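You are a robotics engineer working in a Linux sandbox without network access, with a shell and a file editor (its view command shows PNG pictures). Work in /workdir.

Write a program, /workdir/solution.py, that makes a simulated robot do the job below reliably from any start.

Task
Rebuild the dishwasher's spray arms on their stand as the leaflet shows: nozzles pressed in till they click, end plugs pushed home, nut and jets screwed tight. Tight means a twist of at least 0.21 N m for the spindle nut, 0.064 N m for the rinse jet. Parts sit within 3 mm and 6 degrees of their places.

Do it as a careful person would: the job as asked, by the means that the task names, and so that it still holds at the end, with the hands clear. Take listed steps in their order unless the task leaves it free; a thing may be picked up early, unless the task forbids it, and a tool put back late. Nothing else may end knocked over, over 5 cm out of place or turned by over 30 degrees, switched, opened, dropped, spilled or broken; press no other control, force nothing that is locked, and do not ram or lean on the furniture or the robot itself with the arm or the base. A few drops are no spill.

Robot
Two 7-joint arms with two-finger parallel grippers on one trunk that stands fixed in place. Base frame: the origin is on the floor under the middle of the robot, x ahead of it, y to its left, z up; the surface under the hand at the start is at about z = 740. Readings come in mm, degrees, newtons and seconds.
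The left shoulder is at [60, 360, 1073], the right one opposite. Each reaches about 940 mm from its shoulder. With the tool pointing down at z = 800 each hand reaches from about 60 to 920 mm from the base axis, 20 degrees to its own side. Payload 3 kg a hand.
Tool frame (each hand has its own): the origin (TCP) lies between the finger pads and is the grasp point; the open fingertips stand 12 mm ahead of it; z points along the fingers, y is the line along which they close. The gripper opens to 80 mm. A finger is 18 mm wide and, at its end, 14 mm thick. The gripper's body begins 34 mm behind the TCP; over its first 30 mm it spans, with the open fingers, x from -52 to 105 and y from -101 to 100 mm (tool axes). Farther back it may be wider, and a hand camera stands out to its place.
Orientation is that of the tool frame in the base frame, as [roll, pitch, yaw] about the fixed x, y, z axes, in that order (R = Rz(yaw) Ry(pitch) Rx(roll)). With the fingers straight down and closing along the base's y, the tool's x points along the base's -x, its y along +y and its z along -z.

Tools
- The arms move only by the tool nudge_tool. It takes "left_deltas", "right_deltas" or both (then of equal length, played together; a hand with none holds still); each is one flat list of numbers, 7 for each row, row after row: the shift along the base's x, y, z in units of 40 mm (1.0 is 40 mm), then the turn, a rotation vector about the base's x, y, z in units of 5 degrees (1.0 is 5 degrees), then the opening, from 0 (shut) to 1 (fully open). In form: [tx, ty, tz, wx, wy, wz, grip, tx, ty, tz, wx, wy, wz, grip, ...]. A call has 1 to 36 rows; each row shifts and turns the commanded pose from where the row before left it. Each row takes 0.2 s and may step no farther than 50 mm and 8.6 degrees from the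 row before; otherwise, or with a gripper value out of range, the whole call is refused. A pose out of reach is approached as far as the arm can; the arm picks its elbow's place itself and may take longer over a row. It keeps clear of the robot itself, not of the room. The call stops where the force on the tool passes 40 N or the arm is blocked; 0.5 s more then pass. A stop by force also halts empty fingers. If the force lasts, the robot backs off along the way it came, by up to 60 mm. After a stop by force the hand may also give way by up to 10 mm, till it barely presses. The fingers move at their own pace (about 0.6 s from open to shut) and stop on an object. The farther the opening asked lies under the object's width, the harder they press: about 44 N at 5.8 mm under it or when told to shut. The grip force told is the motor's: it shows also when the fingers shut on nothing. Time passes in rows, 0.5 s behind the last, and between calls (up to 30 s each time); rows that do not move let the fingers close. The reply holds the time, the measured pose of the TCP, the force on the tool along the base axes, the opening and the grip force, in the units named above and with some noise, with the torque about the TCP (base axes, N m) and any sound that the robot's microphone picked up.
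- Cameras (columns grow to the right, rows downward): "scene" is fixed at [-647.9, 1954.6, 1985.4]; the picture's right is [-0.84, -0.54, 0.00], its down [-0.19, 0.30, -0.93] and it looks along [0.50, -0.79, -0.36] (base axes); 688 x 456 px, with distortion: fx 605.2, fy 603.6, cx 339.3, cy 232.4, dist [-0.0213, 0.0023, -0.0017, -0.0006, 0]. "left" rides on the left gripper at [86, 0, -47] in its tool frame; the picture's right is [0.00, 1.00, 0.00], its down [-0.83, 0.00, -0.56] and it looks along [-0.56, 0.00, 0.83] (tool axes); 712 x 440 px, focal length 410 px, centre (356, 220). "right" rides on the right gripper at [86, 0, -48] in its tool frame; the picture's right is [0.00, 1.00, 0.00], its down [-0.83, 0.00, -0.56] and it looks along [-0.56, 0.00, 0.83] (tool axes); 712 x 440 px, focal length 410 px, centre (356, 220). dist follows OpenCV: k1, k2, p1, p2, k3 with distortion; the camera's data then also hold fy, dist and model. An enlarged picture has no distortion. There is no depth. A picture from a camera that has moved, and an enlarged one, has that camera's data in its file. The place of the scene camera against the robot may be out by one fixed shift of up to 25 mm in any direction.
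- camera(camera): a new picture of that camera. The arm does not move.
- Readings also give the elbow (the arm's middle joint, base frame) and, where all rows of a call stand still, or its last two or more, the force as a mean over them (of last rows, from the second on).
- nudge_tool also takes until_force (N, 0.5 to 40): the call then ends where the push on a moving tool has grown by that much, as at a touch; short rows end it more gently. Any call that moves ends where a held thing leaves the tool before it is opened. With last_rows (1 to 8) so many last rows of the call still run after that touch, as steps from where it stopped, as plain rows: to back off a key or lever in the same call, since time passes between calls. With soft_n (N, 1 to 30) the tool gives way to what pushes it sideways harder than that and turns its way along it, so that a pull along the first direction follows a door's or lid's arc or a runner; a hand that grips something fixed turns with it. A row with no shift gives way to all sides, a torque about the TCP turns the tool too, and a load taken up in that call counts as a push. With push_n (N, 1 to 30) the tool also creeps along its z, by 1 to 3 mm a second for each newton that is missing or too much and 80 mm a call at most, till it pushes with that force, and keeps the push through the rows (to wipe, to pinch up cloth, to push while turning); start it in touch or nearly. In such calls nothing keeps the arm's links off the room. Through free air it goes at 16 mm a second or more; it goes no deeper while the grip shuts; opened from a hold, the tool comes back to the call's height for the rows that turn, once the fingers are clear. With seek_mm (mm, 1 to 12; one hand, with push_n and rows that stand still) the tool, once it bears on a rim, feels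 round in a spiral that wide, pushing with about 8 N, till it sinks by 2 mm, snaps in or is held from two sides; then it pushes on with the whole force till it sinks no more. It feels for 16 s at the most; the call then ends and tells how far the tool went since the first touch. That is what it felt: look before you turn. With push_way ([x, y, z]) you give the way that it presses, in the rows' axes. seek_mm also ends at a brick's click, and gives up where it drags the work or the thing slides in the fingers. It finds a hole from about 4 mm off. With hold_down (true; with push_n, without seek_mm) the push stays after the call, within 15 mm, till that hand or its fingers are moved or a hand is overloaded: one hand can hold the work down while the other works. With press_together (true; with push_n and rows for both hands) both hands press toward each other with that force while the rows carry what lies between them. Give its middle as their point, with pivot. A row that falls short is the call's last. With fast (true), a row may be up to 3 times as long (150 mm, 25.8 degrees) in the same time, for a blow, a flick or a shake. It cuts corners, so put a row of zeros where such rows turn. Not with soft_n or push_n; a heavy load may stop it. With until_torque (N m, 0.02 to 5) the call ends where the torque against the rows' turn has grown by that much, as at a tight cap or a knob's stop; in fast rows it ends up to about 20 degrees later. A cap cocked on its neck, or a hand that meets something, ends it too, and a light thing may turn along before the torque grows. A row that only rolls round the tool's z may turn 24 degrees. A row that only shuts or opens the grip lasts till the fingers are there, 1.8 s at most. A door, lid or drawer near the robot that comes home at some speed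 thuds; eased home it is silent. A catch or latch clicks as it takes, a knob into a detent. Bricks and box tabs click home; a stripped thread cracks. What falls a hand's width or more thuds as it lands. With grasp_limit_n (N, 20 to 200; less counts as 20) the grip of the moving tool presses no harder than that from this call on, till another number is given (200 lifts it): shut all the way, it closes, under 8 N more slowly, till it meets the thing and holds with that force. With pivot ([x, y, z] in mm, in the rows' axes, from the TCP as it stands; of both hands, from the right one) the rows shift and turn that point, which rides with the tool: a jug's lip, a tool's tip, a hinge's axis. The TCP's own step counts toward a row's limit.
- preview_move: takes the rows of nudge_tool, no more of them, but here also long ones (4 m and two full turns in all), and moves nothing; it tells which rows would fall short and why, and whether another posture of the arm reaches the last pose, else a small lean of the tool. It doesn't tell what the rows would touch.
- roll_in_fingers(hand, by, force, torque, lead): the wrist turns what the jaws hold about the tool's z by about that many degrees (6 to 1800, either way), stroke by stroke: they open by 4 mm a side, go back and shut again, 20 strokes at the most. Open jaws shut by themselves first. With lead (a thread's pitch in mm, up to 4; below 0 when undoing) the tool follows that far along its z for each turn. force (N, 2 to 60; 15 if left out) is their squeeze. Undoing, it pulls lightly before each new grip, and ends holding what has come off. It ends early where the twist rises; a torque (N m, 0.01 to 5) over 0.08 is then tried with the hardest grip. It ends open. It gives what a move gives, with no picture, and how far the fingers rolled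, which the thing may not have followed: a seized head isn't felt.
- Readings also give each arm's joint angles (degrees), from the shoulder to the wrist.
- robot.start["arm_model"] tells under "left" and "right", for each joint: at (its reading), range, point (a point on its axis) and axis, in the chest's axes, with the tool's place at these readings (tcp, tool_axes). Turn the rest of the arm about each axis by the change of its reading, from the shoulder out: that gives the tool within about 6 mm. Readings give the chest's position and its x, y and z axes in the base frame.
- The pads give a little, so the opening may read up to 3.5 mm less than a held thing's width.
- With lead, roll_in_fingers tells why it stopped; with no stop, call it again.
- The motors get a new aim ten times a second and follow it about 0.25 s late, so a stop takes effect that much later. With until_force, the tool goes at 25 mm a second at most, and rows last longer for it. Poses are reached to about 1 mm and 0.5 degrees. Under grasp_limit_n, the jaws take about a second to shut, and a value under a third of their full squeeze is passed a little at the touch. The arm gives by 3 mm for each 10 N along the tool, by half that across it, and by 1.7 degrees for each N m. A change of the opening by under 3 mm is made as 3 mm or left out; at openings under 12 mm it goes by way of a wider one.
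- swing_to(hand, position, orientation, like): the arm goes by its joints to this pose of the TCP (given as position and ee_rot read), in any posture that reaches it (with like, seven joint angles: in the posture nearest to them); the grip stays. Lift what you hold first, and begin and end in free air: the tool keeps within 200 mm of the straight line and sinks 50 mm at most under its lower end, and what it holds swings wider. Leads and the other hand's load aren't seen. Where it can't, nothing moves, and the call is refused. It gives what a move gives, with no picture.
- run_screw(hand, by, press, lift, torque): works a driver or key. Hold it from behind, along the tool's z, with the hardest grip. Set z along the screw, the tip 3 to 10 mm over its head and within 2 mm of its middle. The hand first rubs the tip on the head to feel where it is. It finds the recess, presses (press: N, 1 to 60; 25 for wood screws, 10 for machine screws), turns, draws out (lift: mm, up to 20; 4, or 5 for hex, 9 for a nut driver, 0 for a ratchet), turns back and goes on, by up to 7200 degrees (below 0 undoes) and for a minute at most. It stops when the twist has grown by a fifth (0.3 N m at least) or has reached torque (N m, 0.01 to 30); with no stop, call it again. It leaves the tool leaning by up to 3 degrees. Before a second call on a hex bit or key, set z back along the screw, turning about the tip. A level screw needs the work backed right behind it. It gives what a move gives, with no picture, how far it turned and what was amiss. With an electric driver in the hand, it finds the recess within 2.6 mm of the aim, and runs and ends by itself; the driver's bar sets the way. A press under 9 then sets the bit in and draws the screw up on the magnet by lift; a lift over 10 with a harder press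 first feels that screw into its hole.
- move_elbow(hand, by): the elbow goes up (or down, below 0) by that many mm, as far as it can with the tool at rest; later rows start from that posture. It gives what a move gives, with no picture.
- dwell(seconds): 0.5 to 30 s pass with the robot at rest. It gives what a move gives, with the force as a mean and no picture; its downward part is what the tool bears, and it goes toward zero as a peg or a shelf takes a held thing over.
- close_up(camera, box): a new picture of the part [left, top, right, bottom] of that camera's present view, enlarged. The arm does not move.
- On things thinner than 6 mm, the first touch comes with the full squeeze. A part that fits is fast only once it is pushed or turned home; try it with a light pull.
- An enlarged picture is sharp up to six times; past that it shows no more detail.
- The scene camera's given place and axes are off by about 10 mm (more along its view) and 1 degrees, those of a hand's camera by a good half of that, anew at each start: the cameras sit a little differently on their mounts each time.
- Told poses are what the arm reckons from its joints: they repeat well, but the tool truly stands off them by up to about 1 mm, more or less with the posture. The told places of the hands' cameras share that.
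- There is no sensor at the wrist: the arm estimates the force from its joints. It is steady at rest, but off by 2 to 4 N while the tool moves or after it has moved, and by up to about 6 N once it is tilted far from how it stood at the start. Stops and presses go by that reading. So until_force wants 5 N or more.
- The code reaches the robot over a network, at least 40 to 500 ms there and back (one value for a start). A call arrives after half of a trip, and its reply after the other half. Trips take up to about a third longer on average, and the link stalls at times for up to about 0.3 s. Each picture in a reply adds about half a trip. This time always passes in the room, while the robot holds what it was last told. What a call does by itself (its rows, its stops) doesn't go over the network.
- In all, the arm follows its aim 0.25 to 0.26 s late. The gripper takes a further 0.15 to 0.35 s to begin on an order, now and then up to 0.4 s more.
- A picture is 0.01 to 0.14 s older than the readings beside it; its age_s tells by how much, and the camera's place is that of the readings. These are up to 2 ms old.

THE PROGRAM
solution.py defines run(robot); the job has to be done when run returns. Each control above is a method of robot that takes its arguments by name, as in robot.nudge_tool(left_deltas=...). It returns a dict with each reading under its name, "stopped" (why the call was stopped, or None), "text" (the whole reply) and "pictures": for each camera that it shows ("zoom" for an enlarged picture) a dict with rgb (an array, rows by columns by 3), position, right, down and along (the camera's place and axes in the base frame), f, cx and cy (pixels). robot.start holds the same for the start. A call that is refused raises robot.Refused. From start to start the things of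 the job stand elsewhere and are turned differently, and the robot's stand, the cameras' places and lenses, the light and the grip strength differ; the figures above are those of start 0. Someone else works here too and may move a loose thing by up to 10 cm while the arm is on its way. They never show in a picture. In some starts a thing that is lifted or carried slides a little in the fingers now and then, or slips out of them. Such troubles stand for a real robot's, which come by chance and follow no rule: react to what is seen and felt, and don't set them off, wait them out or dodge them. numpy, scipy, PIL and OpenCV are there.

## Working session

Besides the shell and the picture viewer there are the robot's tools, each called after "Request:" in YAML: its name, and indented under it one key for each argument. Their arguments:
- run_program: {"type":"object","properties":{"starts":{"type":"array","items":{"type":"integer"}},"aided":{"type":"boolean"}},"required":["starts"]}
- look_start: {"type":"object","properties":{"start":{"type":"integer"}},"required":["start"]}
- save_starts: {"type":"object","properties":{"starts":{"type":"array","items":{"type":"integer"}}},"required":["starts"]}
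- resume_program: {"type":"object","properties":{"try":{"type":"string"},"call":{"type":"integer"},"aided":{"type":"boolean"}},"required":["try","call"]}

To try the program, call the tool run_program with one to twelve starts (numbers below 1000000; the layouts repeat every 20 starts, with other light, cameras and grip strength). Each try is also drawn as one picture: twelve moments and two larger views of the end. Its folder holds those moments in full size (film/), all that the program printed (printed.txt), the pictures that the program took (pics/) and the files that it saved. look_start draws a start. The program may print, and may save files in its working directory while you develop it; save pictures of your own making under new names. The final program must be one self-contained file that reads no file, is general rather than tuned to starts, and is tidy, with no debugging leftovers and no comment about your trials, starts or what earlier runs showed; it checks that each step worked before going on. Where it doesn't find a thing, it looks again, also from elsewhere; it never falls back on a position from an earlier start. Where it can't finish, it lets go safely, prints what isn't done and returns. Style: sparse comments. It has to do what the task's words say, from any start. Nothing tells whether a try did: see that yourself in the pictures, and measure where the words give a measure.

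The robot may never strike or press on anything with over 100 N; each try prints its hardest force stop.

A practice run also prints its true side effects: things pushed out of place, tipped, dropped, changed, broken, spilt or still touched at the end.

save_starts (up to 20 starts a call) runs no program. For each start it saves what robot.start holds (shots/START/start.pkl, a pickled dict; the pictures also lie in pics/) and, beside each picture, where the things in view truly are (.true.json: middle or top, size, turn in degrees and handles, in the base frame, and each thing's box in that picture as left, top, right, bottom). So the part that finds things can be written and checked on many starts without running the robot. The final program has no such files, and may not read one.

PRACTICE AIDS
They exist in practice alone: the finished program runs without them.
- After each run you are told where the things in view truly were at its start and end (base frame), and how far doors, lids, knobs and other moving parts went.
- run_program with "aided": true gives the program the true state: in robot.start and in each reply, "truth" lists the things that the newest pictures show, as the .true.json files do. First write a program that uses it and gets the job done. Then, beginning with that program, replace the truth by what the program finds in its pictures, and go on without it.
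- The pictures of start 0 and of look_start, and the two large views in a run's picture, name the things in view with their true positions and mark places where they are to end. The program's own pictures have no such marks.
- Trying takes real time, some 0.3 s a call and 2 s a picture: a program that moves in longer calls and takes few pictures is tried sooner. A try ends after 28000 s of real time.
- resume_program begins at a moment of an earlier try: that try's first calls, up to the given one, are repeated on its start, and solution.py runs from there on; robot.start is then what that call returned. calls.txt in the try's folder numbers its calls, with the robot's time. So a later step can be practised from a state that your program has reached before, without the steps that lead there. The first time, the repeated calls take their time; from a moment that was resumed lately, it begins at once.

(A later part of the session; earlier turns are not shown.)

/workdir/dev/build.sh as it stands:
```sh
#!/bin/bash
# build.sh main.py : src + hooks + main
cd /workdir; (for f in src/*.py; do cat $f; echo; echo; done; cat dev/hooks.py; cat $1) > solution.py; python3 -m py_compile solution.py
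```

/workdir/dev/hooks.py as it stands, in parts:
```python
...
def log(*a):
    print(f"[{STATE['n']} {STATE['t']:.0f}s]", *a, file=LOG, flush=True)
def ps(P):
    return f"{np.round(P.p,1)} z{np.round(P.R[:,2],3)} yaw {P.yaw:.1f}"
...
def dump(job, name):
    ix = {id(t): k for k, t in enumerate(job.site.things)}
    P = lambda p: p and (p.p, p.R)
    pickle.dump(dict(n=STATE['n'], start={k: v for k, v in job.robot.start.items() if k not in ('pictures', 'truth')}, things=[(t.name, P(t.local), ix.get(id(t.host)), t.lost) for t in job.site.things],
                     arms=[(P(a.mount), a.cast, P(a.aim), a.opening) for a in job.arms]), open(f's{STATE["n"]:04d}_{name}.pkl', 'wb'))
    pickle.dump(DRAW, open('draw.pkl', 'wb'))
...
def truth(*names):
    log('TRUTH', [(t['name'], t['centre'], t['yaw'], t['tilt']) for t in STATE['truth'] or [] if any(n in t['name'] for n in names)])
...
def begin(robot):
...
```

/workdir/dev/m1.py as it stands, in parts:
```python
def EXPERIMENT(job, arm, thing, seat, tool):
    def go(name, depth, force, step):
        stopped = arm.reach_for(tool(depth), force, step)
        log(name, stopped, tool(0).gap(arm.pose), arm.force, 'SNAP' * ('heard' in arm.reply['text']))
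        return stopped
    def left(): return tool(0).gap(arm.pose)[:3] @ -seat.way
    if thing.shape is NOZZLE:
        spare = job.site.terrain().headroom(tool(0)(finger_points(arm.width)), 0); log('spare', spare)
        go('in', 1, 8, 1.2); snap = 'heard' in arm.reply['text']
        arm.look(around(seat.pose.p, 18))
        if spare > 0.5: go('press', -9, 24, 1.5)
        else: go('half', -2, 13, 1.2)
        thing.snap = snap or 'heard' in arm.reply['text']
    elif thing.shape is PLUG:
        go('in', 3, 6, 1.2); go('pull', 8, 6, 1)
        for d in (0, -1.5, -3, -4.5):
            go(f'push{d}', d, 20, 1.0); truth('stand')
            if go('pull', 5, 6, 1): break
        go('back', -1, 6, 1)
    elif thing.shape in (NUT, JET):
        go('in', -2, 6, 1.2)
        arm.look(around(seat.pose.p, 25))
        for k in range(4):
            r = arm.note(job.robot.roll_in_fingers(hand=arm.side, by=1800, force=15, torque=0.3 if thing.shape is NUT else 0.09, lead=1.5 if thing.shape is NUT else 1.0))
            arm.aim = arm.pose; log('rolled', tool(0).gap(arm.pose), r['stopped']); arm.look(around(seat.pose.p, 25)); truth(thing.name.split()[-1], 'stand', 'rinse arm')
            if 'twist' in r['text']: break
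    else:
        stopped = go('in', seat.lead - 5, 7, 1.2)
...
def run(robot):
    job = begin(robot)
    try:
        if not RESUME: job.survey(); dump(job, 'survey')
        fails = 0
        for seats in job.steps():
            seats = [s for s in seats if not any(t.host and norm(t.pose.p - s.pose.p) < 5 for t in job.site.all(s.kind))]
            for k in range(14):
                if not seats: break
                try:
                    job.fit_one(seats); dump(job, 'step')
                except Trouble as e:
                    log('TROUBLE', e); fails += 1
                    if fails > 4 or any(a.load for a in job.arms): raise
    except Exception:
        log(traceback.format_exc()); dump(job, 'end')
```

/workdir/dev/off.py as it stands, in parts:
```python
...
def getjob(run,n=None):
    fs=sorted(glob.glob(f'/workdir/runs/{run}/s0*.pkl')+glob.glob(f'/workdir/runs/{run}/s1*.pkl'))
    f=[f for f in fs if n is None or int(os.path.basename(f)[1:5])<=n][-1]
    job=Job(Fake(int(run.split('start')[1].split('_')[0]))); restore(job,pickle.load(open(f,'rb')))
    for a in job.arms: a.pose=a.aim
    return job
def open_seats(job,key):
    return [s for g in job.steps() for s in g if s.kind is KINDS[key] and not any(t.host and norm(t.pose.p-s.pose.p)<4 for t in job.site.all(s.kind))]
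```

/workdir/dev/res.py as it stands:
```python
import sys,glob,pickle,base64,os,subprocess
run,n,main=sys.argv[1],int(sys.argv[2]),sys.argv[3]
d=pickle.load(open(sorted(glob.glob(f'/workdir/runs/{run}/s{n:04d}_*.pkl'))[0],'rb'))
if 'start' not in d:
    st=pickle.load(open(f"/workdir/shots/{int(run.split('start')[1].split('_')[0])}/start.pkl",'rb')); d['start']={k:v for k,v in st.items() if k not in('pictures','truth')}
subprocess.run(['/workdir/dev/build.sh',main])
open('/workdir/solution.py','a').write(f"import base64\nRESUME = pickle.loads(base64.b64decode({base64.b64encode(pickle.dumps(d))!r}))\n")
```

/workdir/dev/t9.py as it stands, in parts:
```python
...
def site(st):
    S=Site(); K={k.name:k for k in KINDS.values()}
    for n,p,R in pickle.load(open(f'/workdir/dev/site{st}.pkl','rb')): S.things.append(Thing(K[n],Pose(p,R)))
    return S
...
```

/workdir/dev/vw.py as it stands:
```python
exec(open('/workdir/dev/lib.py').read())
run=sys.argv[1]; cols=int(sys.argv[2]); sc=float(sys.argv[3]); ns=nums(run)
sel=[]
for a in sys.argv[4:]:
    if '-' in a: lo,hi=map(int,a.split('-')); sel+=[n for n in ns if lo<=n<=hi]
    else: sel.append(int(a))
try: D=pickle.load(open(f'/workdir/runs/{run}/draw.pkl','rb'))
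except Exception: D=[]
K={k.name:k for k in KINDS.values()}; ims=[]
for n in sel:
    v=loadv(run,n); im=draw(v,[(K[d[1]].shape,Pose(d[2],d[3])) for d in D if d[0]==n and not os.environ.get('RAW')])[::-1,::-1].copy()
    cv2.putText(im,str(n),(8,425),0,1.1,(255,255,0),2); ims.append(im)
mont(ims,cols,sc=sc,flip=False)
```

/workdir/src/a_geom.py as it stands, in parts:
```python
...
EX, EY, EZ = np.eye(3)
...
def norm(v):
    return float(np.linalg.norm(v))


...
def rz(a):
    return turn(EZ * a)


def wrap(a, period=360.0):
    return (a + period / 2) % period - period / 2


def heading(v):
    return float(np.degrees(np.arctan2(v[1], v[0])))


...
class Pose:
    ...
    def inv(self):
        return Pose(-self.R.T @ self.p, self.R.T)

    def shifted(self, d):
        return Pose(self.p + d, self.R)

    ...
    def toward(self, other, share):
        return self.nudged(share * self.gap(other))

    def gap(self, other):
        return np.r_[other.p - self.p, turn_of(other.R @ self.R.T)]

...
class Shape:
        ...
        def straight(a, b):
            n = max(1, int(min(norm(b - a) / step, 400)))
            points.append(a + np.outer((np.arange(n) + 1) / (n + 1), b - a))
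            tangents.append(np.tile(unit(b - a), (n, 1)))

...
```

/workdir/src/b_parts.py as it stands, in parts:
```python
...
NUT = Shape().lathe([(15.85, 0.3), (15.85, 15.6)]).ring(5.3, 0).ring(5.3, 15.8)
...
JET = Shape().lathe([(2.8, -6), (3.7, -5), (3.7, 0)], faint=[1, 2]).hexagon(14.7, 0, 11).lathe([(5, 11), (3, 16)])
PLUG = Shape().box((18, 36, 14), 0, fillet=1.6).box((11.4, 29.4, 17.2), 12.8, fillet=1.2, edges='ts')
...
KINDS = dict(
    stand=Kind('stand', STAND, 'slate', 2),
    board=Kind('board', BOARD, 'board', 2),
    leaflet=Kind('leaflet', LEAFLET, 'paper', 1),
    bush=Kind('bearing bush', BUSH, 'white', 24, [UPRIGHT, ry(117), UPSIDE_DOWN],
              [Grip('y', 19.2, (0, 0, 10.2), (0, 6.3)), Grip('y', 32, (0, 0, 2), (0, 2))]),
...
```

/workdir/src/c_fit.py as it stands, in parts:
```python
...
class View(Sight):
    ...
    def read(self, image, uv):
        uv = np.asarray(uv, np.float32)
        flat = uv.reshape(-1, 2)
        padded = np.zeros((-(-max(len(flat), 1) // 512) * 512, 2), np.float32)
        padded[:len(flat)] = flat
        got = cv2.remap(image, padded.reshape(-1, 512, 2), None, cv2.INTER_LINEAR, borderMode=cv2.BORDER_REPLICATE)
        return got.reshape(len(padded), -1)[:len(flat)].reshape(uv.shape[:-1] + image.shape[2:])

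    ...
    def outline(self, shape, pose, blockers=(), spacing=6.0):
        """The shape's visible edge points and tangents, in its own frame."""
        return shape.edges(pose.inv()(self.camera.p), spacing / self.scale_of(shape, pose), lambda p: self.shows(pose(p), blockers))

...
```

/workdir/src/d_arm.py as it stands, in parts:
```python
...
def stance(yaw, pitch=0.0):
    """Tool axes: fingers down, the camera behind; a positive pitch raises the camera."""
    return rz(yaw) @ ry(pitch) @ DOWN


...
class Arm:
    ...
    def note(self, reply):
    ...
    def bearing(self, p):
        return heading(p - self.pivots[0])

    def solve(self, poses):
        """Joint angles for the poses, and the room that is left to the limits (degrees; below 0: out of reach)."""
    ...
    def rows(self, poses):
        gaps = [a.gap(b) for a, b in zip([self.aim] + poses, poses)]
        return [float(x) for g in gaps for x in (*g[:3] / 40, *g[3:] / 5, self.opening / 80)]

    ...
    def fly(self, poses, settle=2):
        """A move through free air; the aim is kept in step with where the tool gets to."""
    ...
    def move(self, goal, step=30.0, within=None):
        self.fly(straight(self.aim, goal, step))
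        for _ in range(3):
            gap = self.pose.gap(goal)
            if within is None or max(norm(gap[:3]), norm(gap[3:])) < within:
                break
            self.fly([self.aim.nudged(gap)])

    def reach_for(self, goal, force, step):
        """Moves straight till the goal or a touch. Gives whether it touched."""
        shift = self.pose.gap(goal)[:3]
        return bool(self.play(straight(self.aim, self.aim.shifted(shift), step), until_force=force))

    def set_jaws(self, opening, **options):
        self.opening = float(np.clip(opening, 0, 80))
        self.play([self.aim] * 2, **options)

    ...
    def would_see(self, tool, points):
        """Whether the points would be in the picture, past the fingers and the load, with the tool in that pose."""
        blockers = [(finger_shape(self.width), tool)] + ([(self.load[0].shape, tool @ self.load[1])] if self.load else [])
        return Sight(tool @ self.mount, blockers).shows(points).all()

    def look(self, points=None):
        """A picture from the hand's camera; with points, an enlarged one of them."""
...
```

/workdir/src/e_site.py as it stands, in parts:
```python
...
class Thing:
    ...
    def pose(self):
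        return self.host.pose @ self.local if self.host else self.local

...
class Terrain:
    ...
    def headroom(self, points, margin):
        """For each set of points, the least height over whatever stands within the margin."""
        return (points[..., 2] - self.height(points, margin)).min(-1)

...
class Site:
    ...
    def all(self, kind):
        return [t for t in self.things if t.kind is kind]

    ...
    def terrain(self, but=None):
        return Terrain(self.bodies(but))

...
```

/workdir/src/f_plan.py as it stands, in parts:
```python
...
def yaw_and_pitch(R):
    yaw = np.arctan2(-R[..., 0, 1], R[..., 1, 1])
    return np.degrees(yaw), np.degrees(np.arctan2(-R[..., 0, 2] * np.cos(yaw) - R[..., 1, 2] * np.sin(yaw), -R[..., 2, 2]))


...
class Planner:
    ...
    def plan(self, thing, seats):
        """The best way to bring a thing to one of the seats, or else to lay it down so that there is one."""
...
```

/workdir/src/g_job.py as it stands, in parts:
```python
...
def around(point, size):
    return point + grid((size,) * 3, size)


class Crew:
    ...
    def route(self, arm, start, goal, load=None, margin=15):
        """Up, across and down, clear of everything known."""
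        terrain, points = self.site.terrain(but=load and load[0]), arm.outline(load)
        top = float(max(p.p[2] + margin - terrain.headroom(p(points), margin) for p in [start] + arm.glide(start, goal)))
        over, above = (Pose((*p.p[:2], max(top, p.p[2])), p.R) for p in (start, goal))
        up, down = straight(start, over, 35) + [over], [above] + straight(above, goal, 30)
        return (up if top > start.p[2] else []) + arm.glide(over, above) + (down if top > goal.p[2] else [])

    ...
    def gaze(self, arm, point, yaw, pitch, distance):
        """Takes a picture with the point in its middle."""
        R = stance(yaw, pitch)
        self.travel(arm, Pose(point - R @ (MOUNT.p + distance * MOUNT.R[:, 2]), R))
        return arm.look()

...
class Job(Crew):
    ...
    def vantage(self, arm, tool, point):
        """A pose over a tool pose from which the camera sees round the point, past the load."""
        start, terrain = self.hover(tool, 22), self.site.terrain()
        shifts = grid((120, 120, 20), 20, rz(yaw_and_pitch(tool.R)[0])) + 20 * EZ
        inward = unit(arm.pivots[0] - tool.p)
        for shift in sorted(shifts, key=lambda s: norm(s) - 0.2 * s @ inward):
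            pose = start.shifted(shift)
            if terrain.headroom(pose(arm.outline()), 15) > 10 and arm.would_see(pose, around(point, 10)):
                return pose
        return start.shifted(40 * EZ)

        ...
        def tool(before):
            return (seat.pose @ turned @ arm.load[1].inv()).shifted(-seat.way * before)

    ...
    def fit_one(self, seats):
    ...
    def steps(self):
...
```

```bash
cd /workdir; grep -h "stopped in row" runs/015_start14/log.txt | head -3 | cut -c150-700; grep -h "heard" runs/01[45]_start14/log.txt | head -3 | cut -c150-700; grep -h "fall short" runs/*/log.txt | cut -c1-500 | sort -u -k8 | head -8; cat dev/off.py dev/lib.py
```

```text
35.2 g43.9 q[15, 32, 3, 120, -5, 29, -54] head pan, tilt: [5.3, 46.5] stopped in row 8 (left hand): the force on the tool changed by as much as was asked; the commanded pose now lies on the row's line, as far along as the tool got
.2 g44.5 q[33, 55, -20, 88, -45, 42, -62] head pan, tilt: [5.3, 46.5] stopped in row 8 (left hand): the force on the tool changed by as much as was asked; the commanded pose now lies on the row's line, as far along as the tool got
g43.8 q[18, 37, 8, 108, -8, 35, -46] head pan, tilt: [5.3, 46.5] heard: snap
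5.6 g44.5 q[15, 35, 9, 112, -8, 33, -48] head pan, tilt: [5.3, 46.5] heard: snap
15.6 g44.5 q[24, 47, 11, 89, -11, 44, -39] head pan, tilt: [5.3, 46.5] heard: snap
[161 244s]   . preview_move {'right_deltas': 21} right hand would fall short: row 14 (row 14: the arm would meet the other arm; short by 49.0 mm and 0.0 degrees; another posture of the arm reaches the last pose)
os_=__import__('os'); os_.environ['OFFLINE']='1'
exec(open('/workdir/dev/lib.py').read()); exec(open('/workdir/dev/hooks.py').read())
class Fake:
    Refused=ValueError
    def __init__(s,st): s.start=pickle.load(open(f'/workdir/shots/{st%20}/start.pkl','rb'))
def getjob(run,n=None):
    fs=sorted(glob.glob(f'/workdir/runs/{run}/s0*.pkl')+glob.glob(f'/workdir/runs/{run}/s1*.pkl'))
    f=[f for f in fs if n is None or int(os.path.basename(f)[1:5])<=n][-1]
    job=Job(Fake(int(run.split('start')[1].split('_')[0]))); restore(job,pickle.load(open(f,'rb')))
    for a in job.arms: a.pose=a.aim
    return job
def open_seats(job,key):
    return [s for g in job.steps() for s in g if s.kind is KINDS[key] and not any(t.host and norm(t.pose.p-s.pose.p)<4 for t in job.site.all(s.kind))]
import glob,pickle,json,sys,os,time
import numpy as np, cv2
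from PIL import Image
np.set_printoptions(suppress=True,linewidth=220,precision=2)
for f in sorted(glob.glob('/workdir/src/*.py')): exec(compile(open(f).read(),f,'exec'))
def draw(view,items,sc=1,blockers=()):
    im=cv2.resize(view.rgb,None,fx=sc,fy=sc,interpolation=cv2.INTER_CUBIC).copy()
    for shape,pose in items:
        P,T=view.outline(shape,pose,blockers,spacing=4)
        for u in view.project(pose(P)):
            cv2.circle(im,tuple(int(round(x*16)) for x in (u+.5)*sc-.5),12,(0,255,255) if 1 else 0,-1,cv2.LINE_AA,4)
    return im
def mont(ims,cols,name='/tmp/m.png',sc=1,flip=True):
    ims=[cv2.resize(i[::-1,::-1] if flip else i,None,fx=sc,fy=sc,interpolation=cv2.INTER_AREA) for i in ims]
    h=max(i.shape[0] for i in ims);w=max(i.shape[1] for i in ims)
    W=np.zeros((h*-(-len(ims)//cols),w*cols,3),np.uint8)
    for k,i in enumerate(ims): W[k//cols*h:k//cols*h+i.shape[0],k%cols*w:k%cols*w+i.shape[1]]=i
    Image.fromarray(W).save(name)
from scipy.spatial import cKDTree
def told(pic):
    C=np.array([pic['right'],pic['down'],pic['along']]).T
    return Pose(pic['position'],Rotation.from_matrix(C).as_matrix())@MOUNT.inv()
def tune(make,params,free,obs,reaches=(1.5,1,.6,.4,.3),slack=(5,5,5,2,2,2),blockers=()):
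    """obs: list of [views, pose]; refits poses and params in turn-free joint ICP"""
    params=dict(params)
    for reach in reaches:
        S=make(**params); J=[];R=[];W=[]
        n=len(free); N=n+6*len(obs)
        Ss=[make(**{**params,k:params[k]+.05}) for k in free]
        for i,(views,pose) in enumerate(obs):
            for v in views:
                m=Match(v,S,pose,max(1.3,reach*v.scale(pose.p)),blockers)
                if len(m.points)==0: continue
                j=np.zeros((len(m.points),N)); r=m.misses(pose)
                for a,e in enumerate(np.eye(6)): j[:,n+6*i+a]=(m.misses(pose.nudged(.01*e))-r)/.01
                uv=v.project(pose(m.points))
                for a,s2 in enumerate(Ss):
                    P,T=v.outline(s2,pose,blockers); u2,n2=v.normals(pose(P),T@pose.R.T)
                    d,k=cKDTree(np.c_[P]).query(m.points)
                    j[:,a]=np.where(d<.15,np.sum((u2[k]-uv)*m.normal,1)/.05,0)
                J.append(j);R.append(r);W.append((m.weight/m.reach/(1+(r/m.reach)**2))**2)
        J=np.vstack(J);R=np.concatenate(R);W=np.concatenate(W)
        pr=np.r_[np.ones(n)/4,np.tile(1/np.maximum(np.array(slack,float),1e-3)**2,len(obs))]
        H=J.T@(J*W[:,None])+np.diag(pr); x=-np.linalg.solve(H,J.T@(W*R))
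        for a,k in enumerate(free): params[k]+=x[a]
        for i,o in enumerate(obs): o[1]=o[1].nudged(x[n+6*i:n+6*i+6])
    sd=np.sqrt(np.diag(np.linalg.inv(H)))
    print({k:(round(float(params[k]),2),round(float(sd[a]),2)) for a,k in enumerate(free)})
    return params
def loadv(run,n,mount=None):
    d=pickle.load(open(f'/workdir/runs/{run}/v{n:04d}.pkl','rb')); d['rgb']=cv2.imdecode(d['jpg'],1); tool=Pose(*d['tool'])
    v=View(d,tool,mount or Pose(*d['mount']),[(finger_shape(d['width']),tool)]); v.side=d['side']; v.width=d['width']; v.truth=d['truth']; v.n=n
    return v
def nums(run): return sorted(int(f[-8:-4]) for f in glob.glob(f'/workdir/runs/{run}/v*.pkl'))
```

```bash
cd /workdir; cat > dev/m2.py <<'E'
def together(job, goals, step, **options):
    n = max(len(straight(arm.aim, goal, step)) for arm, goal in goals.items())
    reply = job.robot.nudge_tool(**{arm.side + '_deltas': arm.rows([arm.aim.toward(goal, (k + 1) / n) for k in range(n)]) for arm, goal in goals.items()}, **options)
    for arm, goal in goals.items():
        arm.note(reply); arm.aim = arm.pose if reply['stopped'] else goal
    return reply['stopped']
def run(robot):
    job = begin(robot)
    try:
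        seats = sorted(job.steps()[4], key=lambda s: s.pose.p[1])
        tools = {}
        L = job.arms[1]
        L.aim = L.pose
        L.move(Pose(L.pose.p + (-20, 40, 60), stance(102)))
        for arm, seat in list(zip(job.arms, seats))[::-1]:
            yaw = heading(seat.way); yaw = yaw if abs(wrap(yaw - arm.bearing(seat.pose.p))) < 100 else yaw + 180
            tools[arm] = tool = Pose(seat.pose.p - seat.way * 15 + EZ * 6, stance(yaw))
            arm.opening = 0
            arm.fly(job.route(arm, arm.aim, tool.shifted(EZ * 40)))
            arm.look()
            arm.move(tool, within=0.7)
        ways = {arm: seat.way for arm, seat in zip(job.arms, seats)}
        for arm in job.arms:
            log('touch', arm.reach_for(tools[arm].shifted(ways[arm] * 8), 5, 1), tools[arm].gap(arm.pose)[:3] @ ways[arm], arm.force)
        home = {arm: arm.aim for arm in job.arms}
        for f in (8, 12, 16, 20, 25, 30, 34):
            st = together(job, {arm: home[arm].shifted(ways[arm] * 14) for arm in job.arms}, 1.0, until_force=f)
            log('squeeze', f, st, [(round(tools[arm].gap(arm.pose)[:3] @ ways[arm], 1), round(arm.force @ ways[arm], 1)) for arm in job.arms])
            together(job, {arm: home[arm].shifted(ways[arm] * -4) for arm in job.arms}, 5)
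            arm = L
            arm.move(arm.aim.shifted(EZ * 35)); arm.opening = 46
            grip = Pose(seats[1].pose.p + seats[1].way * 3 + EZ * 6, tools[arm].R)
            arm.move(grip.shifted(EZ * 35)); arm.look(around(seats[1].mouth, 20)); truth('plug', 'stand', 'wash')
            arm.move(grip, within=0.6); arm.set_jaws(0)
            p = arm.pose
            st = arm.reach_for(grip.shifted(ways[arm] * -6), 7, 1)
            log('PULL', f, st, p.gap(arm.pose), arm.force)
            if st: break
            arm.move(grip, step=2); arm.set_jaws(46); arm.move(arm.aim.shifted(EZ * 35)); arm.opening = 0
            arm.move(home[arm].shifted(EZ * 35 - ways[arm] * 4)); arm.move(home[arm].shifted(-ways[arm] * 4), within=0.7)
            together(job, home, 2)
        arm.set_jaws(46); arm.move(arm.aim.shifted(EZ * 35)); arm.look(around(seats[1].mouth, 20)); truth('plug', 'stand', 'wash')
    except Exception:
        log(traceback.format_exc()); dump(job, 'end')
E
python3 dev/res.py 016_start14 408 dev/m2.py
```

```text
(no output)
```

Request:
resume_program:
  try: "016_start14"
  call: 408
  aided: true

```text
start 14: the program ran to its end; ended at 846 s after 114 calls; force stops 0; side effects: arm plug1 is still touched; picture: runs/017_start14/film.png
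truly, at the start (base frame, mm): spray arm stand middle [638.0, 28.0, 793.0], turned -78.0 degrees; bearing bush middle [523.0, -276.0, 769.0], turned -77.0 degrees; steel wash arm middle [650.0, 401.0, 774.0], turned -5.0 degrees; square coupling middle [544.0, -340.0, 775.0], turned -77.0 degrees; steel rinse arm middle [666.0, -378.0, 768.0], turned -77.0 degrees; thrust ring middle [586.0, -260.0, 764.0], turned -77.0 degrees; arm end plug middle [699.0, 283.0, 775.0], turned -98.0 degrees; arm end plug middle [767.0, 277.0, 775.0], turned -98.0 degrees; spindle nut middle [688.0, -298.0, 768.0], turned -77.0 degrees; blue wash nozzle middle [534.0, 341.0, 763.0], turned -95.0 degrees; blue wash nozzle middle [589.0, 337.0, 763.0], turned -95.0 degrees; blue wash nozzle middle [583.0, 277.0, 763.0], turned -95.0 degrees; blue wash nozzle middle [638.0, 272.0, 763.0], turned -95.0 degrees; red wash nozzle middle [543.0, 213.0, 748.0], turned -46.0 degrees; red wash nozzle middle [644.0, 332.0, 763.0], turned -95.0 degrees; rinse jet middle [752.0, -221.0, 765.0], turned -77.0 degrees
truly, at the end (base frame, mm): spray arm stand middle [638.0, 28.0, 793.0], turned -78.0 degrees; steel wash arm middle [638.0, 28.0, 788.0], turned -78.0 degrees; square coupling middle [544.0, -340.0, 775.0], turned -77.0 degrees; steel rinse arm middle [666.0, -378.0, 768.0], turned -77.0 degrees; thrust ring middle [586.0, -260.0, 764.0], turned -77.0 degrees; arm end plug middle [607.0, 171.0, 782.0], turned 99.0 degrees; arm end plug middle [669.0, -112.0, 783.0], turned -78.0 degrees; spindle nut middle [688.0, -298.0, 768.0], turned -77.0 degrees; blue wash nozzle middle [621.0, 108.0, 795.0], turned -98.0 degrees; blue wash nozzle middle [656.0, -52.0, 795.0], turned -97.0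 degrees; blue wash nozzle middle [649.0, -19.0, 795.0], turned -97.0 degrees; blue wash nozzle middle [628.0, 75.0, 795.0], turned -97.0 degrees; red wash nozzle middle [613.0, 142.0, 796.0], turned 27.0 degrees; red wash nozzle middle [663.0, -85.0, 795.0], turned -97.0 degrees; rinse jet middle [752.0, -221.0, 765.0], turned -77.0 degrees; rinse jet middle [766.0, -279.0, 765.0], turned -77.0 degrees
```

```bash
cd /workdir; W=330 dev/lg 017_start14 408 | grep -v "  \. " | head -60; ls runs/017_start14/*.pkl
```

```text
[416 684s] touch False 8.017183004038916 [-2.5 -0.7 -0.9]
[417 686s] touch True 5.627074971217948 [0.3 2.3 0.8]
[418 688s] squeeze 8 stopped in row 6 (left hand): the force on the tool changed by as much as was asked; the commanded pose now lies on the row's line, as far along as the tool got [((6.9), (-0.5)), ((5.2), (-2.4))]
[422 692s] TRUTH [('spray arm stand', [638.0, 28.0, 793.0], -78.0, 0), ('steel wash arm', [639.0, 27.0, 788.0], -78.0, 0), ('arm end plug', [607.0, 168.0, 783.0], 102.0, 177), ('arm end plug', [670.0, -114.0, 783.0], -78.0, 177), ('blue wash nozzle', [621.0, 107.0, 795.0], -98.0, 0), ('blue wash nozzle', [656.0, -53.0, 795.0], -
[425 697s] PULL 8 False [-1.3  5.7  0.2  0.   0.   0. ] [0.8 1.4 2. ]
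[432 709s] squeeze 12 stopped in row 7 (left hand): the force on the tool changed by as much as was asked; the commanded pose now lies on the row's line, as far along as the tool got [((6.9), (-0.9)), ((5.0), (-2.7))]
[436 712s] TRUTH [('spray arm stand', [638.0, 28.0, 793.0], -78.0, 0), ('steel wash arm', [638.0, 27.0, 788.0], -77.0, 0), ('arm end plug', [607.0, 168.0, 783.0], 103.0, 177), ('arm end plug', [670.0, -114.0, 783.0], -77.0, 177), ('blue wash nozzle', [620.0, 107.0, 795.0], -97.0, 0), ('blue wash nozzle', [656.0, -53.0, 795.0], -
[439 718s] PULL 12 False [-1.5  6.4 -0.5  0.   0.   0. ] [ 0.5  1.7 -0.2]
[446 730s] squeeze 16 stopped in row 10 (left hand): the force on the tool changed by as much as was asked; the commanded pose now lies on the row's line, as far along as the tool got [((6.6), (0.5)), ((5.2), (-2.4))]
[450 734s] TRUTH [('spray arm stand', [638.0, 28.0, 793.0], -78.0, 0), ('steel wash arm', [638.0, 27.0, 788.0], -77.0, 0), ('arm end plug', [606.0, 168.0, 783.0], 103.0, 177), ('arm end plug', [670.0, -114.0, 783.0], -77.0, 177), ('blue wash nozzle', [620.0, 107.0, 795.0], -97.0, 0), ('blue wash nozzle', [656.0, -53.0, 795.0], -
[453 740s] PULL 16 False [-1.   5.5  0.1  0.   0.   0. ] [0.6 0.8 0.1]
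[460 752s] squeeze 20 stopped in row 13 (left hand): the force on the tool changed by as much as was asked; the commanded pose now lies on the row's line, as far along as the tool got [((6.4), (0.4)), ((5.5), (-2.6))]
[464 756s] TRUTH [('spray arm stand', [638.0, 28.0, 793.0], -78.0, 0), ('steel wash arm', [638.0, 27.0, 788.0], -78.0, 0), ('arm end plug', [607.0, 168.0, 783.0], 102.0, 177), ('arm end plug', [670.0, -114.0, 783.0], -78.0, 177), ('blue wash nozzle', [621.0, 107.0, 795.0], -98.0, 0), ('blue wash nozzle', [656.0, -53.0, 795.0], -
[467 762s] PULL 20 False [-1.5  5.2 -0.5  0.   0.   0.1] [-0.5  1.3  1.4]
[475 776s] squeeze 25 stopped in row 14 (left hand): the force on the tool changed by as much as was asked; the commanded pose now lies on the row's line, as far along as the tool got [((7.6), (0.6)), ((4.4), (-4.0))]
[479 780s] TRUTH [('spray arm stand', [638.0, 28.0, 793.0], -78.0, 0), ('steel wash arm', [638.0, 28.0, 788.0], -77.0, 0), ('arm end plug', [606.0, 168.0, 783.0], 103.0, 177), ('arm end plug', [670.0, -113.0, 783.0], -77.0, 177), ('blue wash nozzle', [620.0, 108.0, 795.0], -97.0, 0), ('blue wash nozzle', [656.0, -52.0, 795.0], -
[482 785s] PULL 25 False [-0.8  5.8 -0.3  0.   0.   0. ] [0.8 0.5 1.3]
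[492 802s] squeeze 30 stopped in row 15 (left hand): the force on the tool changed by as much as was asked; the commanded pose now lies on the row's line, as far along as the tool got [((6.5), (-1.1)), ((5.6), (-4.7))]
[496 806s] TRUTH [('spray arm stand', [638.0, 28.0, 793.0], -78.0, 0), ('steel wash arm', [638.0, 27.0, 788.0], -77.0, 0), ('arm end plug', [607.0, 168.0, 783.0], 103.0, 177), ('arm end plug', [670.0, -114.0, 783.0], -77.0, 177), ('blue wash nozzle', [621.0, 107.0, 795.0], -97.0, 0), ('blue wash nozzle', [656.0, -53.0, 795.0], -
[499 811s] PULL 30 False [-1.   5.  -0.4  0.   0.   0. ] [0.7 0.7 1.8]
[506 824s] squeeze 34 None [((6.9), (-27.9)), ((5.8), (-32.2))]
[510 829s] TRUTH [('spray arm stand', [638.0, 28.0, 793.0], -78.0, 0), ('steel wash arm', [638.0, 27.0, 788.0], -77.0, 0), ('arm end plug', [606.0, 168.0, 783.0], 103.0, 177), ('arm end plug', [670.0, -114.0, 783.0], -77.0, 177), ('blue wash nozzle', [620.0, 107.0, 795.0], -97.0, 0), ('blue wash nozzle', [656.0, -53.0, 795.0], -
[513 834s] PULL 34 False [-0.9  5.  -0.4  0.   0.   0. ] [0.2 1.2 2.8]
[522 846s] TRUTH [('spray arm stand', [638.0, 28.0, 793.0], -78.0, 0), ('steel wash arm', [638.0, 28.0, 788.0], -78.0, 0), ('arm end plug', [607.0, 171.0, 782.0], 99.0, 177), ('arm end plug', [669.0, -112.0, 783.0], -78.0, 180), ('blue wash nozzle', [621.0, 108.0, 795.0], -98.0, 0), ('blue wash nozzle', [656.0, -52.0, 795.0], -9
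runs/017_start14/v0411.pkl
runs/017_start14/v0414.pkl
runs/017_start14/v0422.pkl
runs/017_start14/v0436.pkl
runs/017_start14/v0450.pkl
runs/017_start14/v0464.pkl
runs/017_start14/v0479.pkl
runs/017_start14/v0496.pkl
runs/017_start14/v0510.pkl
runs/017_start14/v0522.pkl
```

```bash
cd /workdir; python3 - <<'E'
import json,glob,pickle
for f in glob.glob('shots/14/pics/*left.true.json'):
    d=json.load(open(f)); 
    print(type(d), list(d.keys()) if isinstance(d,dict) else '')
    for t in (d if isinstance(d,list) else d.get('things')):
        if 'plug' in t['name'] or 'wash arm' in t['name']: print(t)
d=pickle.load(open('runs/017_start14/v0510.pkl','rb'))
for t in d['truth']:
    if 'plug' in t['name'] or 'wash arm' in t['name']: print(t)
E
python3 dev/vw.py 017_start14 2 1 411 414 510 522; ls runs/017_start14/film
```

```text
<class 'dict'> ['time_s', 'things']
{'name': 'steel wash arm', 'centre': [650.0, 401.0, 774.0], 'size': [290.0, 36.0, 28.0], 'yaw': -5.0, 'tilt': 0, 'foot_top_z': [760.0, 788.0], 'box': [439, 97, 551, 330]}
{'name': 'arm end plug', 'centre': [699.0, 283.0, 775.0], 'size': [30.0, 36.0, 18.0], 'yaw': -98.0, 'tilt': 90, 'foot_top_z': [760.0, 790.0], 'box': [365, 250, 384, 288]}
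{'name': 'arm end plug', 'centre': [767.0, 277.0, 775.0], 'size': [30.0, 36.0, 18.0], 'yaw': -98.0, 'tilt': 90, 'foot_top_z': [760.0, 790.0], 'box': [359, 293, 377, 329]}
{'name': 'steel wash arm', 'centre': [638.0, 27.0, 788.0], 'size': [290.0, 36.0, 28.0], 'yaw': -77.0, 'tilt': 0, 'foot_top_z': [774.0, 802.0]}
{'name': 'arm end plug', 'centre': [606.0, 168.0, 783.0], 'size': [30.0, 36.0, 18.0], 'yaw': 103.0, 'tilt': 177, 'foot_top_z': [773.0, 792.0]}
{'name': 'arm end plug', 'centre': [670.0, -114.0, 783.0], 'size': [30.0, 36.0, 18.0], 'yaw': -77.0, 'tilt': 177, 'foot_top_z': [773.0, 792.0]}
00_486s.png
01_512s.png
02_539s.png
03_568s.png
04_602s.png
05_636s.png
06_673s.png
07_709s.png
08_746s.png
09_787s.png
10_829s.png
11_846s.png
```

View /tmp/m.png

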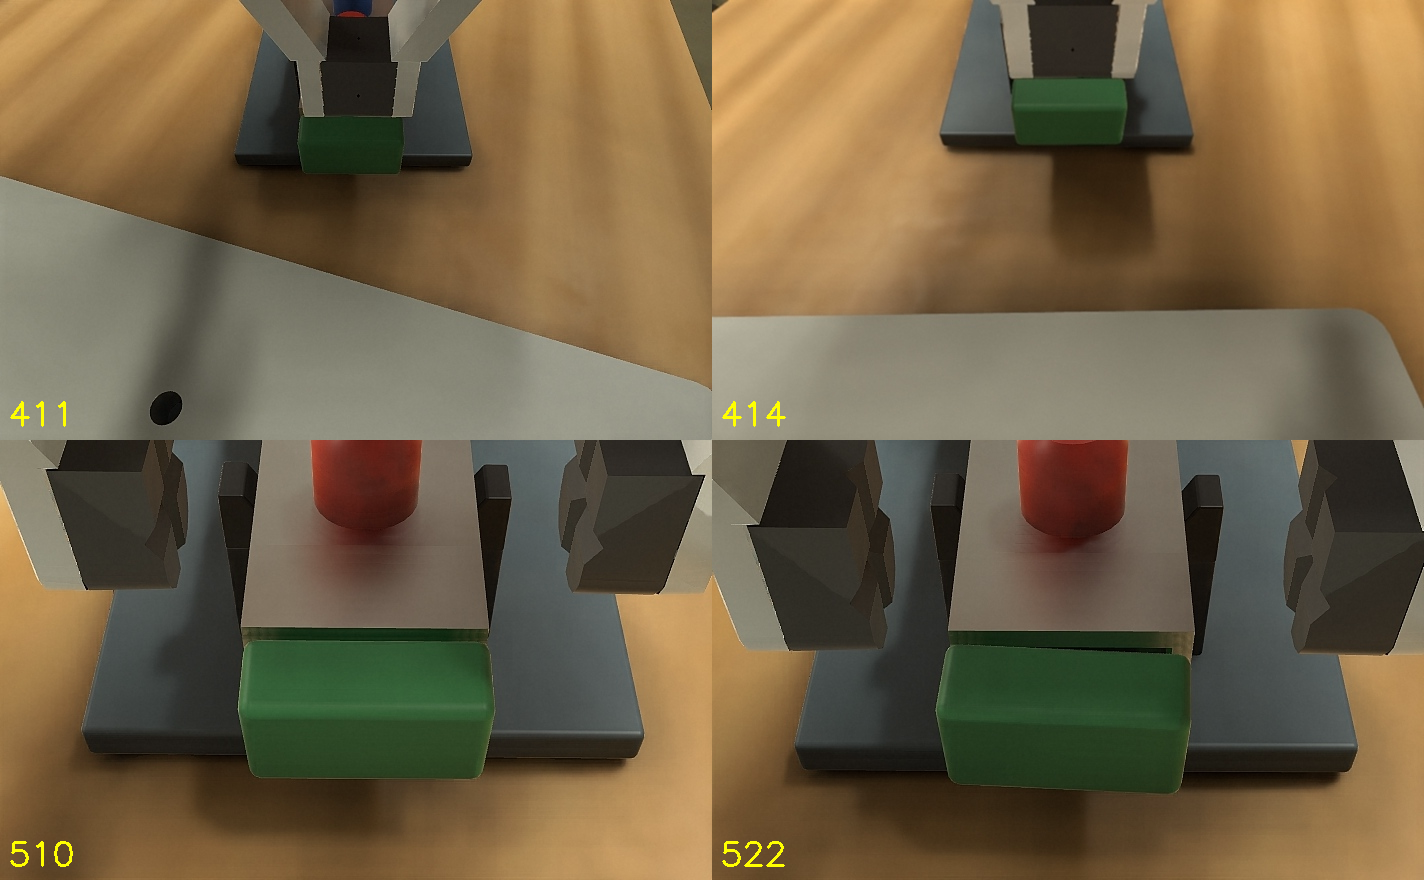

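View /workdir/runs/017_start14/film.png

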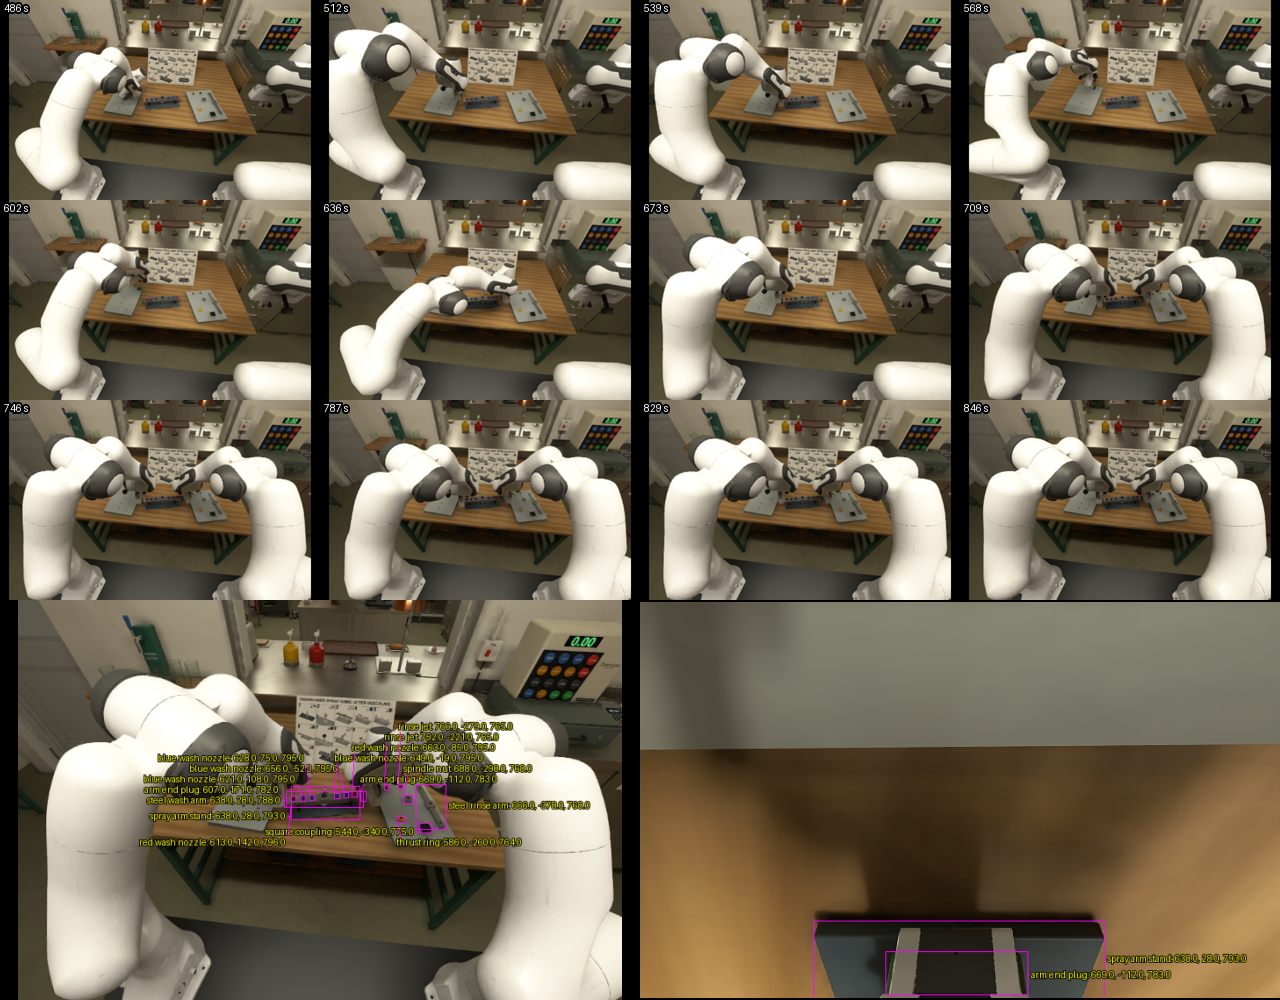

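```bash
cd /workdir; cat > /tmp/t.py <<'E'
exec(open('/workdir/dev/off.py').read())
job=getjob('016_start14',350)
th=[t for t in job.site.all(KINDS['plug']) if not t.host][0]
p=job.planner.plan(th,open_seats(job,'plug'))
print(ps(th.pose), ps(p.start), p.goal.R.round(2), (p.goal@p.start.inv()@th.pose).R.round(2), yaw_and_pitch((p.start@p.grasp).R))
E
python3 /tmp/t.py
```

```text
[768.7 275.7 760. ] z[0. 0. 1.] yaw 87.2 [768.7 275.7 760. ] z[0. 0. 1.] yaw -92.8 [[-0.25  0.87 -0.43]
 [-0.43 -0.5  -0.75]
 [-0.87  0.    0.5 ]] [[ 0.25 -0.87 -0.43]
 [ 0.43  0.5  -0.75]
 [ 0.87 -0.    0.5 ]] (np.float64(-92.82767062810821), np.float64(-15.000000000000014))
```

```bash
cd /workdir; python3 - <<'E'
s=open('dev/m1.py').read()
a=s.index("        go('in', 3, 6, 1.2)"); b=s.index("    elif thing.shape in (NUT, JET)")
s=s[:a]+"""        go('in', 2, 6, 1.2); arm.look(); truth('plug', 'stand')
        for f in (9, 14, 20):
            go(f'push{f}', -9, f, 1.0); truth('stand')
            if go('pull', 6, 7, 1): break
        go('back', -3, 6, 1)
"""+s[b:]
s=s.replace("""    if thing.shape is PLUG:
        job.gaze(arm, seat.mouth, yaw_and_pitch(arm.pose.R)[0], 34, 150); arm.look(around(seat.mouth, 20)); truth('stand', 'plug', 'wash arm')
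""","""    if thing.shape is PLUG:
        arm.look(around(seat.mouth, 20)); truth('stand', 'plug', 'wash arm')
""")
open('dev/m1.py','w').write(s)
s=s.replace("        fails = 0\n","        fails = 0; KINDS['plug'].turns = [rz(0)]\n").replace("job.fit_one(seats); dump(job, 'step')","job.fit_one(seats); dump(job, 'step'); KINDS['plug'].turns = [rz(0), rz(180)]")
open('dev/m2.py','w').write(s)
E
python3 dev/res.py 016_start14 350 dev/m2.py
```

```text
(no output)
```

Request:
resume_program:
  try: "016_start14"
  call: 350
  aided: true

```text
start 14: the program ran to its end; ended at 608 s after 34 calls; force stops 0; side effects: arm plug1 is still touched; picture: runs/018_start14/film.png
truly, at the start (base frame, mm): spray arm stand middle [638.0, 28.0, 793.0], turned -78.0 degrees; bearing bush middle [523.0, -276.0, 769.0], turned -77.0 degrees; steel wash arm middle [650.0, 401.0, 774.0], turned -5.0 degrees; square coupling middle [544.0, -340.0, 775.0], turned -77.0 degrees; steel rinse arm middle [666.0, -378.0, 768.0], turned -77.0 degrees; thrust ring middle [586.0, -260.0, 764.0], turned -77.0 degrees; arm end plug middle [699.0, 283.0, 775.0], turned -98.0 degrees; arm end plug middle [767.0, 277.0, 775.0], turned -98.0 degrees; spindle nut middle [688.0, -298.0, 768.0], turned -77.0 degrees; blue wash nozzle middle [534.0, 341.0, 763.0], turned -95.0 degrees; blue wash nozzle middle [589.0, 337.0, 763.0], turned -95.0 degrees; blue wash nozzle middle [583.0, 277.0, 763.0], turned -95.0 degrees; blue wash nozzle middle [638.0, 272.0, 763.0], turned -95.0 degrees; red wash nozzle middle [543.0, 213.0, 748.0], turned -46.0 degrees; red wash nozzle middle [644.0, 332.0, 763.0], turned -95.0 degrees; rinse jet middle [752.0, -221.0, 765.0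], turned -77.0 degrees
truly, at the end (base frame, mm): spray arm stand middle [638.0, 28.0, 793.0], turned -78.0 degrees; steel wash arm middle [638.0, 26.0, 788.0], turned -77.0 degrees; square coupling middle [544.0, -340.0, 775.0], turned -77.0 degrees; steel rinse arm middle [666.0, -378.0, 768.0], turned -77.0 degrees; thrust ring middle [586.0, -260.0, 764.0], turned -77.0 degrees; arm end plug middle [676.0, -119.0, 830.0], turned -78.0 degrees; spindle nut middle [688.0, -298.0, 768.0], turned -77.0 degrees; blue wash nozzle middle [620.0, 106.0, 795.0], turned -97.0 degrees; blue wash nozzle middle [656.0, -54.0, 796.0], turned -97.0 degrees; blue wash nozzle middle [649.0, -21.0, 795.0], turned -97.0 degrees; blue wash nozzle middle [628.0, 73.0, 795.0], turned -96.0 degrees; red wash nozzle middle [613.0, 139.0, 796.0], turned 28.0 degrees; red wash nozzle middle [664.0, -87.0, 796.0], turned -97.0 degrees; rinse jet middle [752.0, -221.0, 765.0], turned -77.0 degrees; rinse jet middle [766.0, -279.0, 765.0], turned -77.0 degrees; grey draining board middle [648.0, -302.0, 750.0], turned -77.0 degrees
```

```bash
cd /workdir; W=330 dev/lg 018_start14 350 | head -60; tail -22 runs/018_start14/log.txt | cut -c1-420 | grep "  \. "
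```

```text
[350 0s] plan end plug left 5.7 RELAY [768.74 275.71 760.04] [-93.  15.] [765.   360.   767.98] [-90. -45.] [-3.56  0.   20.28] 36 7.0
[351 0s]   . preview_move {'left_deltas': 9} every row is in reach
[352 0s]   . preview_move {'left_deltas': 21} every row is in reach
[354 562s] sight 354 board [-1.41 -0.36  0.    0.    0.   -0.07] 0.87
[354 562s] sight 354 end plug [-1.33  0.66 -0.01  0.    0.   -2.28] 0.74
[355 562s] sight 355 end plug [-0.02  0.1  -0.1   0.    0.    0.  ] 0.64
[357 566s]   . nudge_tool {'left_deltas': 7, 'until_force': 9} [767.0, 272.8, 779.6] [-179.9, -15.3, 84.9] F[-0.1, 0.6, 1.4] T[-0.14, 0.05, 0.03] w50.4 g0.0 q[11, 53, -2, 82, -18, 48, -72]
[360 571s] grip end plug 34.8 36 [ 0.13 -0.34  0.09  0.11  0.09 -0.37]
[361 571s] load 361 end plug [-0.59 -0.51 -0.63 -0.13 -1.54 -0.02] 0.65 34.8
[364 577s] load 364 end plug [-0.19 -0.05  0.42  0.07  1.17 -0.02] 0.77 34.8
[366 581s]   . nudge_tool {'left_deltas': 8, 'until_force': 5} [765.7, 375.1, 782.6] [-179.9, 43.4, 90.0] F[2.8, 1.1, 1.7] T[-0.11, 0.35, -0.21] w34.8 g44.1 q[-30, 61, 28, 78, 22, 58, -117] stopped in row 7 (left hand): the force on the tool changed by as much as was asked; the commanded pose now lies on the row's line, as far a
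[366 581s] laid [ 0.14 -0.24  1.55  0.06 -0.01  0.03] [2.8 1.1 1.7]
[369 585s] left [-0.14  0.4  -0.2   0.    0.    0.  ]
[369 585s] plan end plug left 0.7 final [765.   360.   769.18] [-90.   0.] [ 672.46 -129.41  783.89] [-78.  -0.] [-6.25 -0.    2.  ] 36 7.0
[370 585s]   . preview_move {'left_deltas': 15} every row is in reach
[371 585s]   . preview_move {'left_deltas': 20} every row is in reach
[373 590s] sight 373 board [ 0.18  0.55 -0.    0.    0.    0.09] 0.85
[373 590s] sight 373 end plug [-0.07  8.74  0.    0.    0.   -0.02] 0.43
[374 590s] sight 374 end plug [-0.08 -0.25 -0.08  0.    0.   -0.27] 0.5
[379 598s]   . nudge_tool {'left_deltas': 6, 'until_force': 9} [764.9, 370.5, 774.7] [-179.9, 0.2, 89.7] F[1.7, -0.1, 2.1] T[-0.06, 0.2, -0.01] w50.0 g0.1 q[-5, 51, 5, 87, -6, 43, -88]
[381 602s] grip end plug 35.2 36 [ 0.04 -0.49 -0.45  0.1   0.1  -0.01]
[382 602s] load 382 end plug [-1.49 -0.45 -1.73 -0.06 -5.7   0.02] 0.56 35.2
[384 608s] TROUBLE the left arm did not get through (out of reach)
[384 608s] Traceback (most recent call last):
  File "solution.py", line 1617, in run
    job.fit_one(seats); dump(job, 'step'); KINDS['plug'].turns = [rz(0), rz(180)]
  File "solution.py", line 1493, in fit_one
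    self.insert(thing, plan)
  File "solution.py", line 1473, in insert
    self.travel(arm, self.vantage(arm, tool(seat.lead + 6), seat.mouth))
  File "solution.py", line 1229, in travel
    arm.fly(self.route(arm, arm.aim, goal, arm.load, margin))
  File "solution.py", line 818, in fly
    raise Trouble(f'the {self.side} arm did not get through ({stopped or "out of reach"})')
<run_path>.Trouble: the left arm did not get through (out of reach)

[383 603s]   . nudge_tool {'left_deltas': 3} [764.9, 370.4, 786.9] [-179.9, -0.1, 89.7] F[0.6, 0.9, 1.1] T[-0.07, 0.21, -0.1] w35.2 g43.9 q[-5, 50, 5, 87, -6, 44, -88] head pan, tilt: [5.3, 46.5]
[384 608s]   . nudge_tool {'left_deltas': 21} [679.9, -131.2, 835.3] [179.8, -5.7, 102.0] F[1.0, 1.0, 1.0] T[-0.18, 0.14, 0.09] w35.2 g44.3 q[38, 77, 5, 27, -9, 80, -37] left hand out of reach, approached as far as the arm can: row 17 (row 17: the arm is stretched; short by 21.0 mm and 1.0 degrees) head pan, tilt: [5.3, 46.5]
```

```bash
cd /workdir; python3 - <<'E'
s=open('src/g_job.py').read()
s=s.replace("""        for shift in sorted(shifts, key=lambda s: norm(s) - 0.2 * s @ inward):
            pose = start.shifted(shift)
            if terrain.headroom(pose(arm.outline()), 15) > 10 and arm.would_see(pose, around(point, 10)):
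""","""        poses = [start.shifted(s) for s in sorted(shifts, key=lambda s: norm(s) - 0.2 * s @ inward)]
        for pose, room in zip(poses, arm.solve(poses)[1]):
            if room > 4 and terrain.headroom(pose(arm.outline()), 15) > 10 and arm.would_see(pose, around(point, 10)):
""")
open('src/g_job.py','w').write(s)
E
python3 dev/vw.py 018_start14 2 0.7 373 374 382; python3 dev/res.py 018_start14 369 dev/m1.py
```

```text
(no output)
```

Request:
resume_program:
  try: "018_start14"
  call: 369
  aided: true

```text
start 14: the program ran to its end; ended at 616 s after 22 calls; force stops 0; side effects: arm plug1 is still touched; picture: runs/019_start14/film.png
truly, at the start (base frame, mm): spray arm stand middle [638.0, 28.0, 793.0], turned -78.0 degrees; bearing bush middle [523.0, -276.0, 769.0], turned -77.0 degrees; steel wash arm middle [650.0, 401.0, 774.0], turned -5.0 degrees; square coupling middle [544.0, -340.0, 775.0], turned -77.0 degrees; steel rinse arm middle [666.0, -378.0, 768.0], turned -77.0 degrees; thrust ring middle [586.0, -260.0, 764.0], turned -77.0 degrees; arm end plug middle [699.0, 283.0, 775.0], turned -98.0 degrees; arm end plug middle [767.0, 277.0, 775.0], turned -98.0 degrees; spindle nut middle [688.0, -298.0, 768.0], turned -77.0 degrees; blue wash nozzle middle [534.0, 341.0, 763.0], turned -95.0 degrees; blue wash nozzle middle [589.0, 337.0, 763.0], turned -95.0 degrees; blue wash nozzle middle [583.0, 277.0, 763.0], turned -95.0 degrees; blue wash nozzle middle [638.0, 272.0, 763.0], turned -95.0 degrees; red wash nozzle middle [543.0, 213.0, 748.0], turned -46.0 degrees; red wash nozzle middle [644.0, 332.0, 763.0], turned -95.0 degrees; rinse jet middle [752.0, -221.0, 765.0], turned -77.0 degrees
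truly, at the end (base frame, mm): spray arm stand middle [638.0, 28.0, 793.0], turned -78.0 degrees; steel wash arm middle [638.0, 26.0, 788.0], turned -77.0 degrees; square coupling middle [544.0, -340.0, 775.0], turned -77.0 degrees; steel rinse arm middle [666.0, -378.0, 768.0], turned -77.0 degrees; thrust ring middle [586.0, -260.0, 764.0], turned -77.0 degrees; arm end plug middle [649.0, -141.0, 816.0], turned -77.0 degrees; spindle nut middle [688.0, -298.0, 768.0], turned -77.0 degrees; red wash nozzle middle [664.0, -87.0, 796.0], turned -97.0 degrees; rinse jet middle [752.0, -221.0, 765.0], turned -77.0 degrees; rinse jet middle [766.0, -279.0, 765.0], turned -77.0 degrees; grey draining board middle [648.0, -302.0, 750.0], turned -77.0 degrees; spray arm leaflet middle [975.0, -25.0, 873.0], turned -90.0 degrees
```

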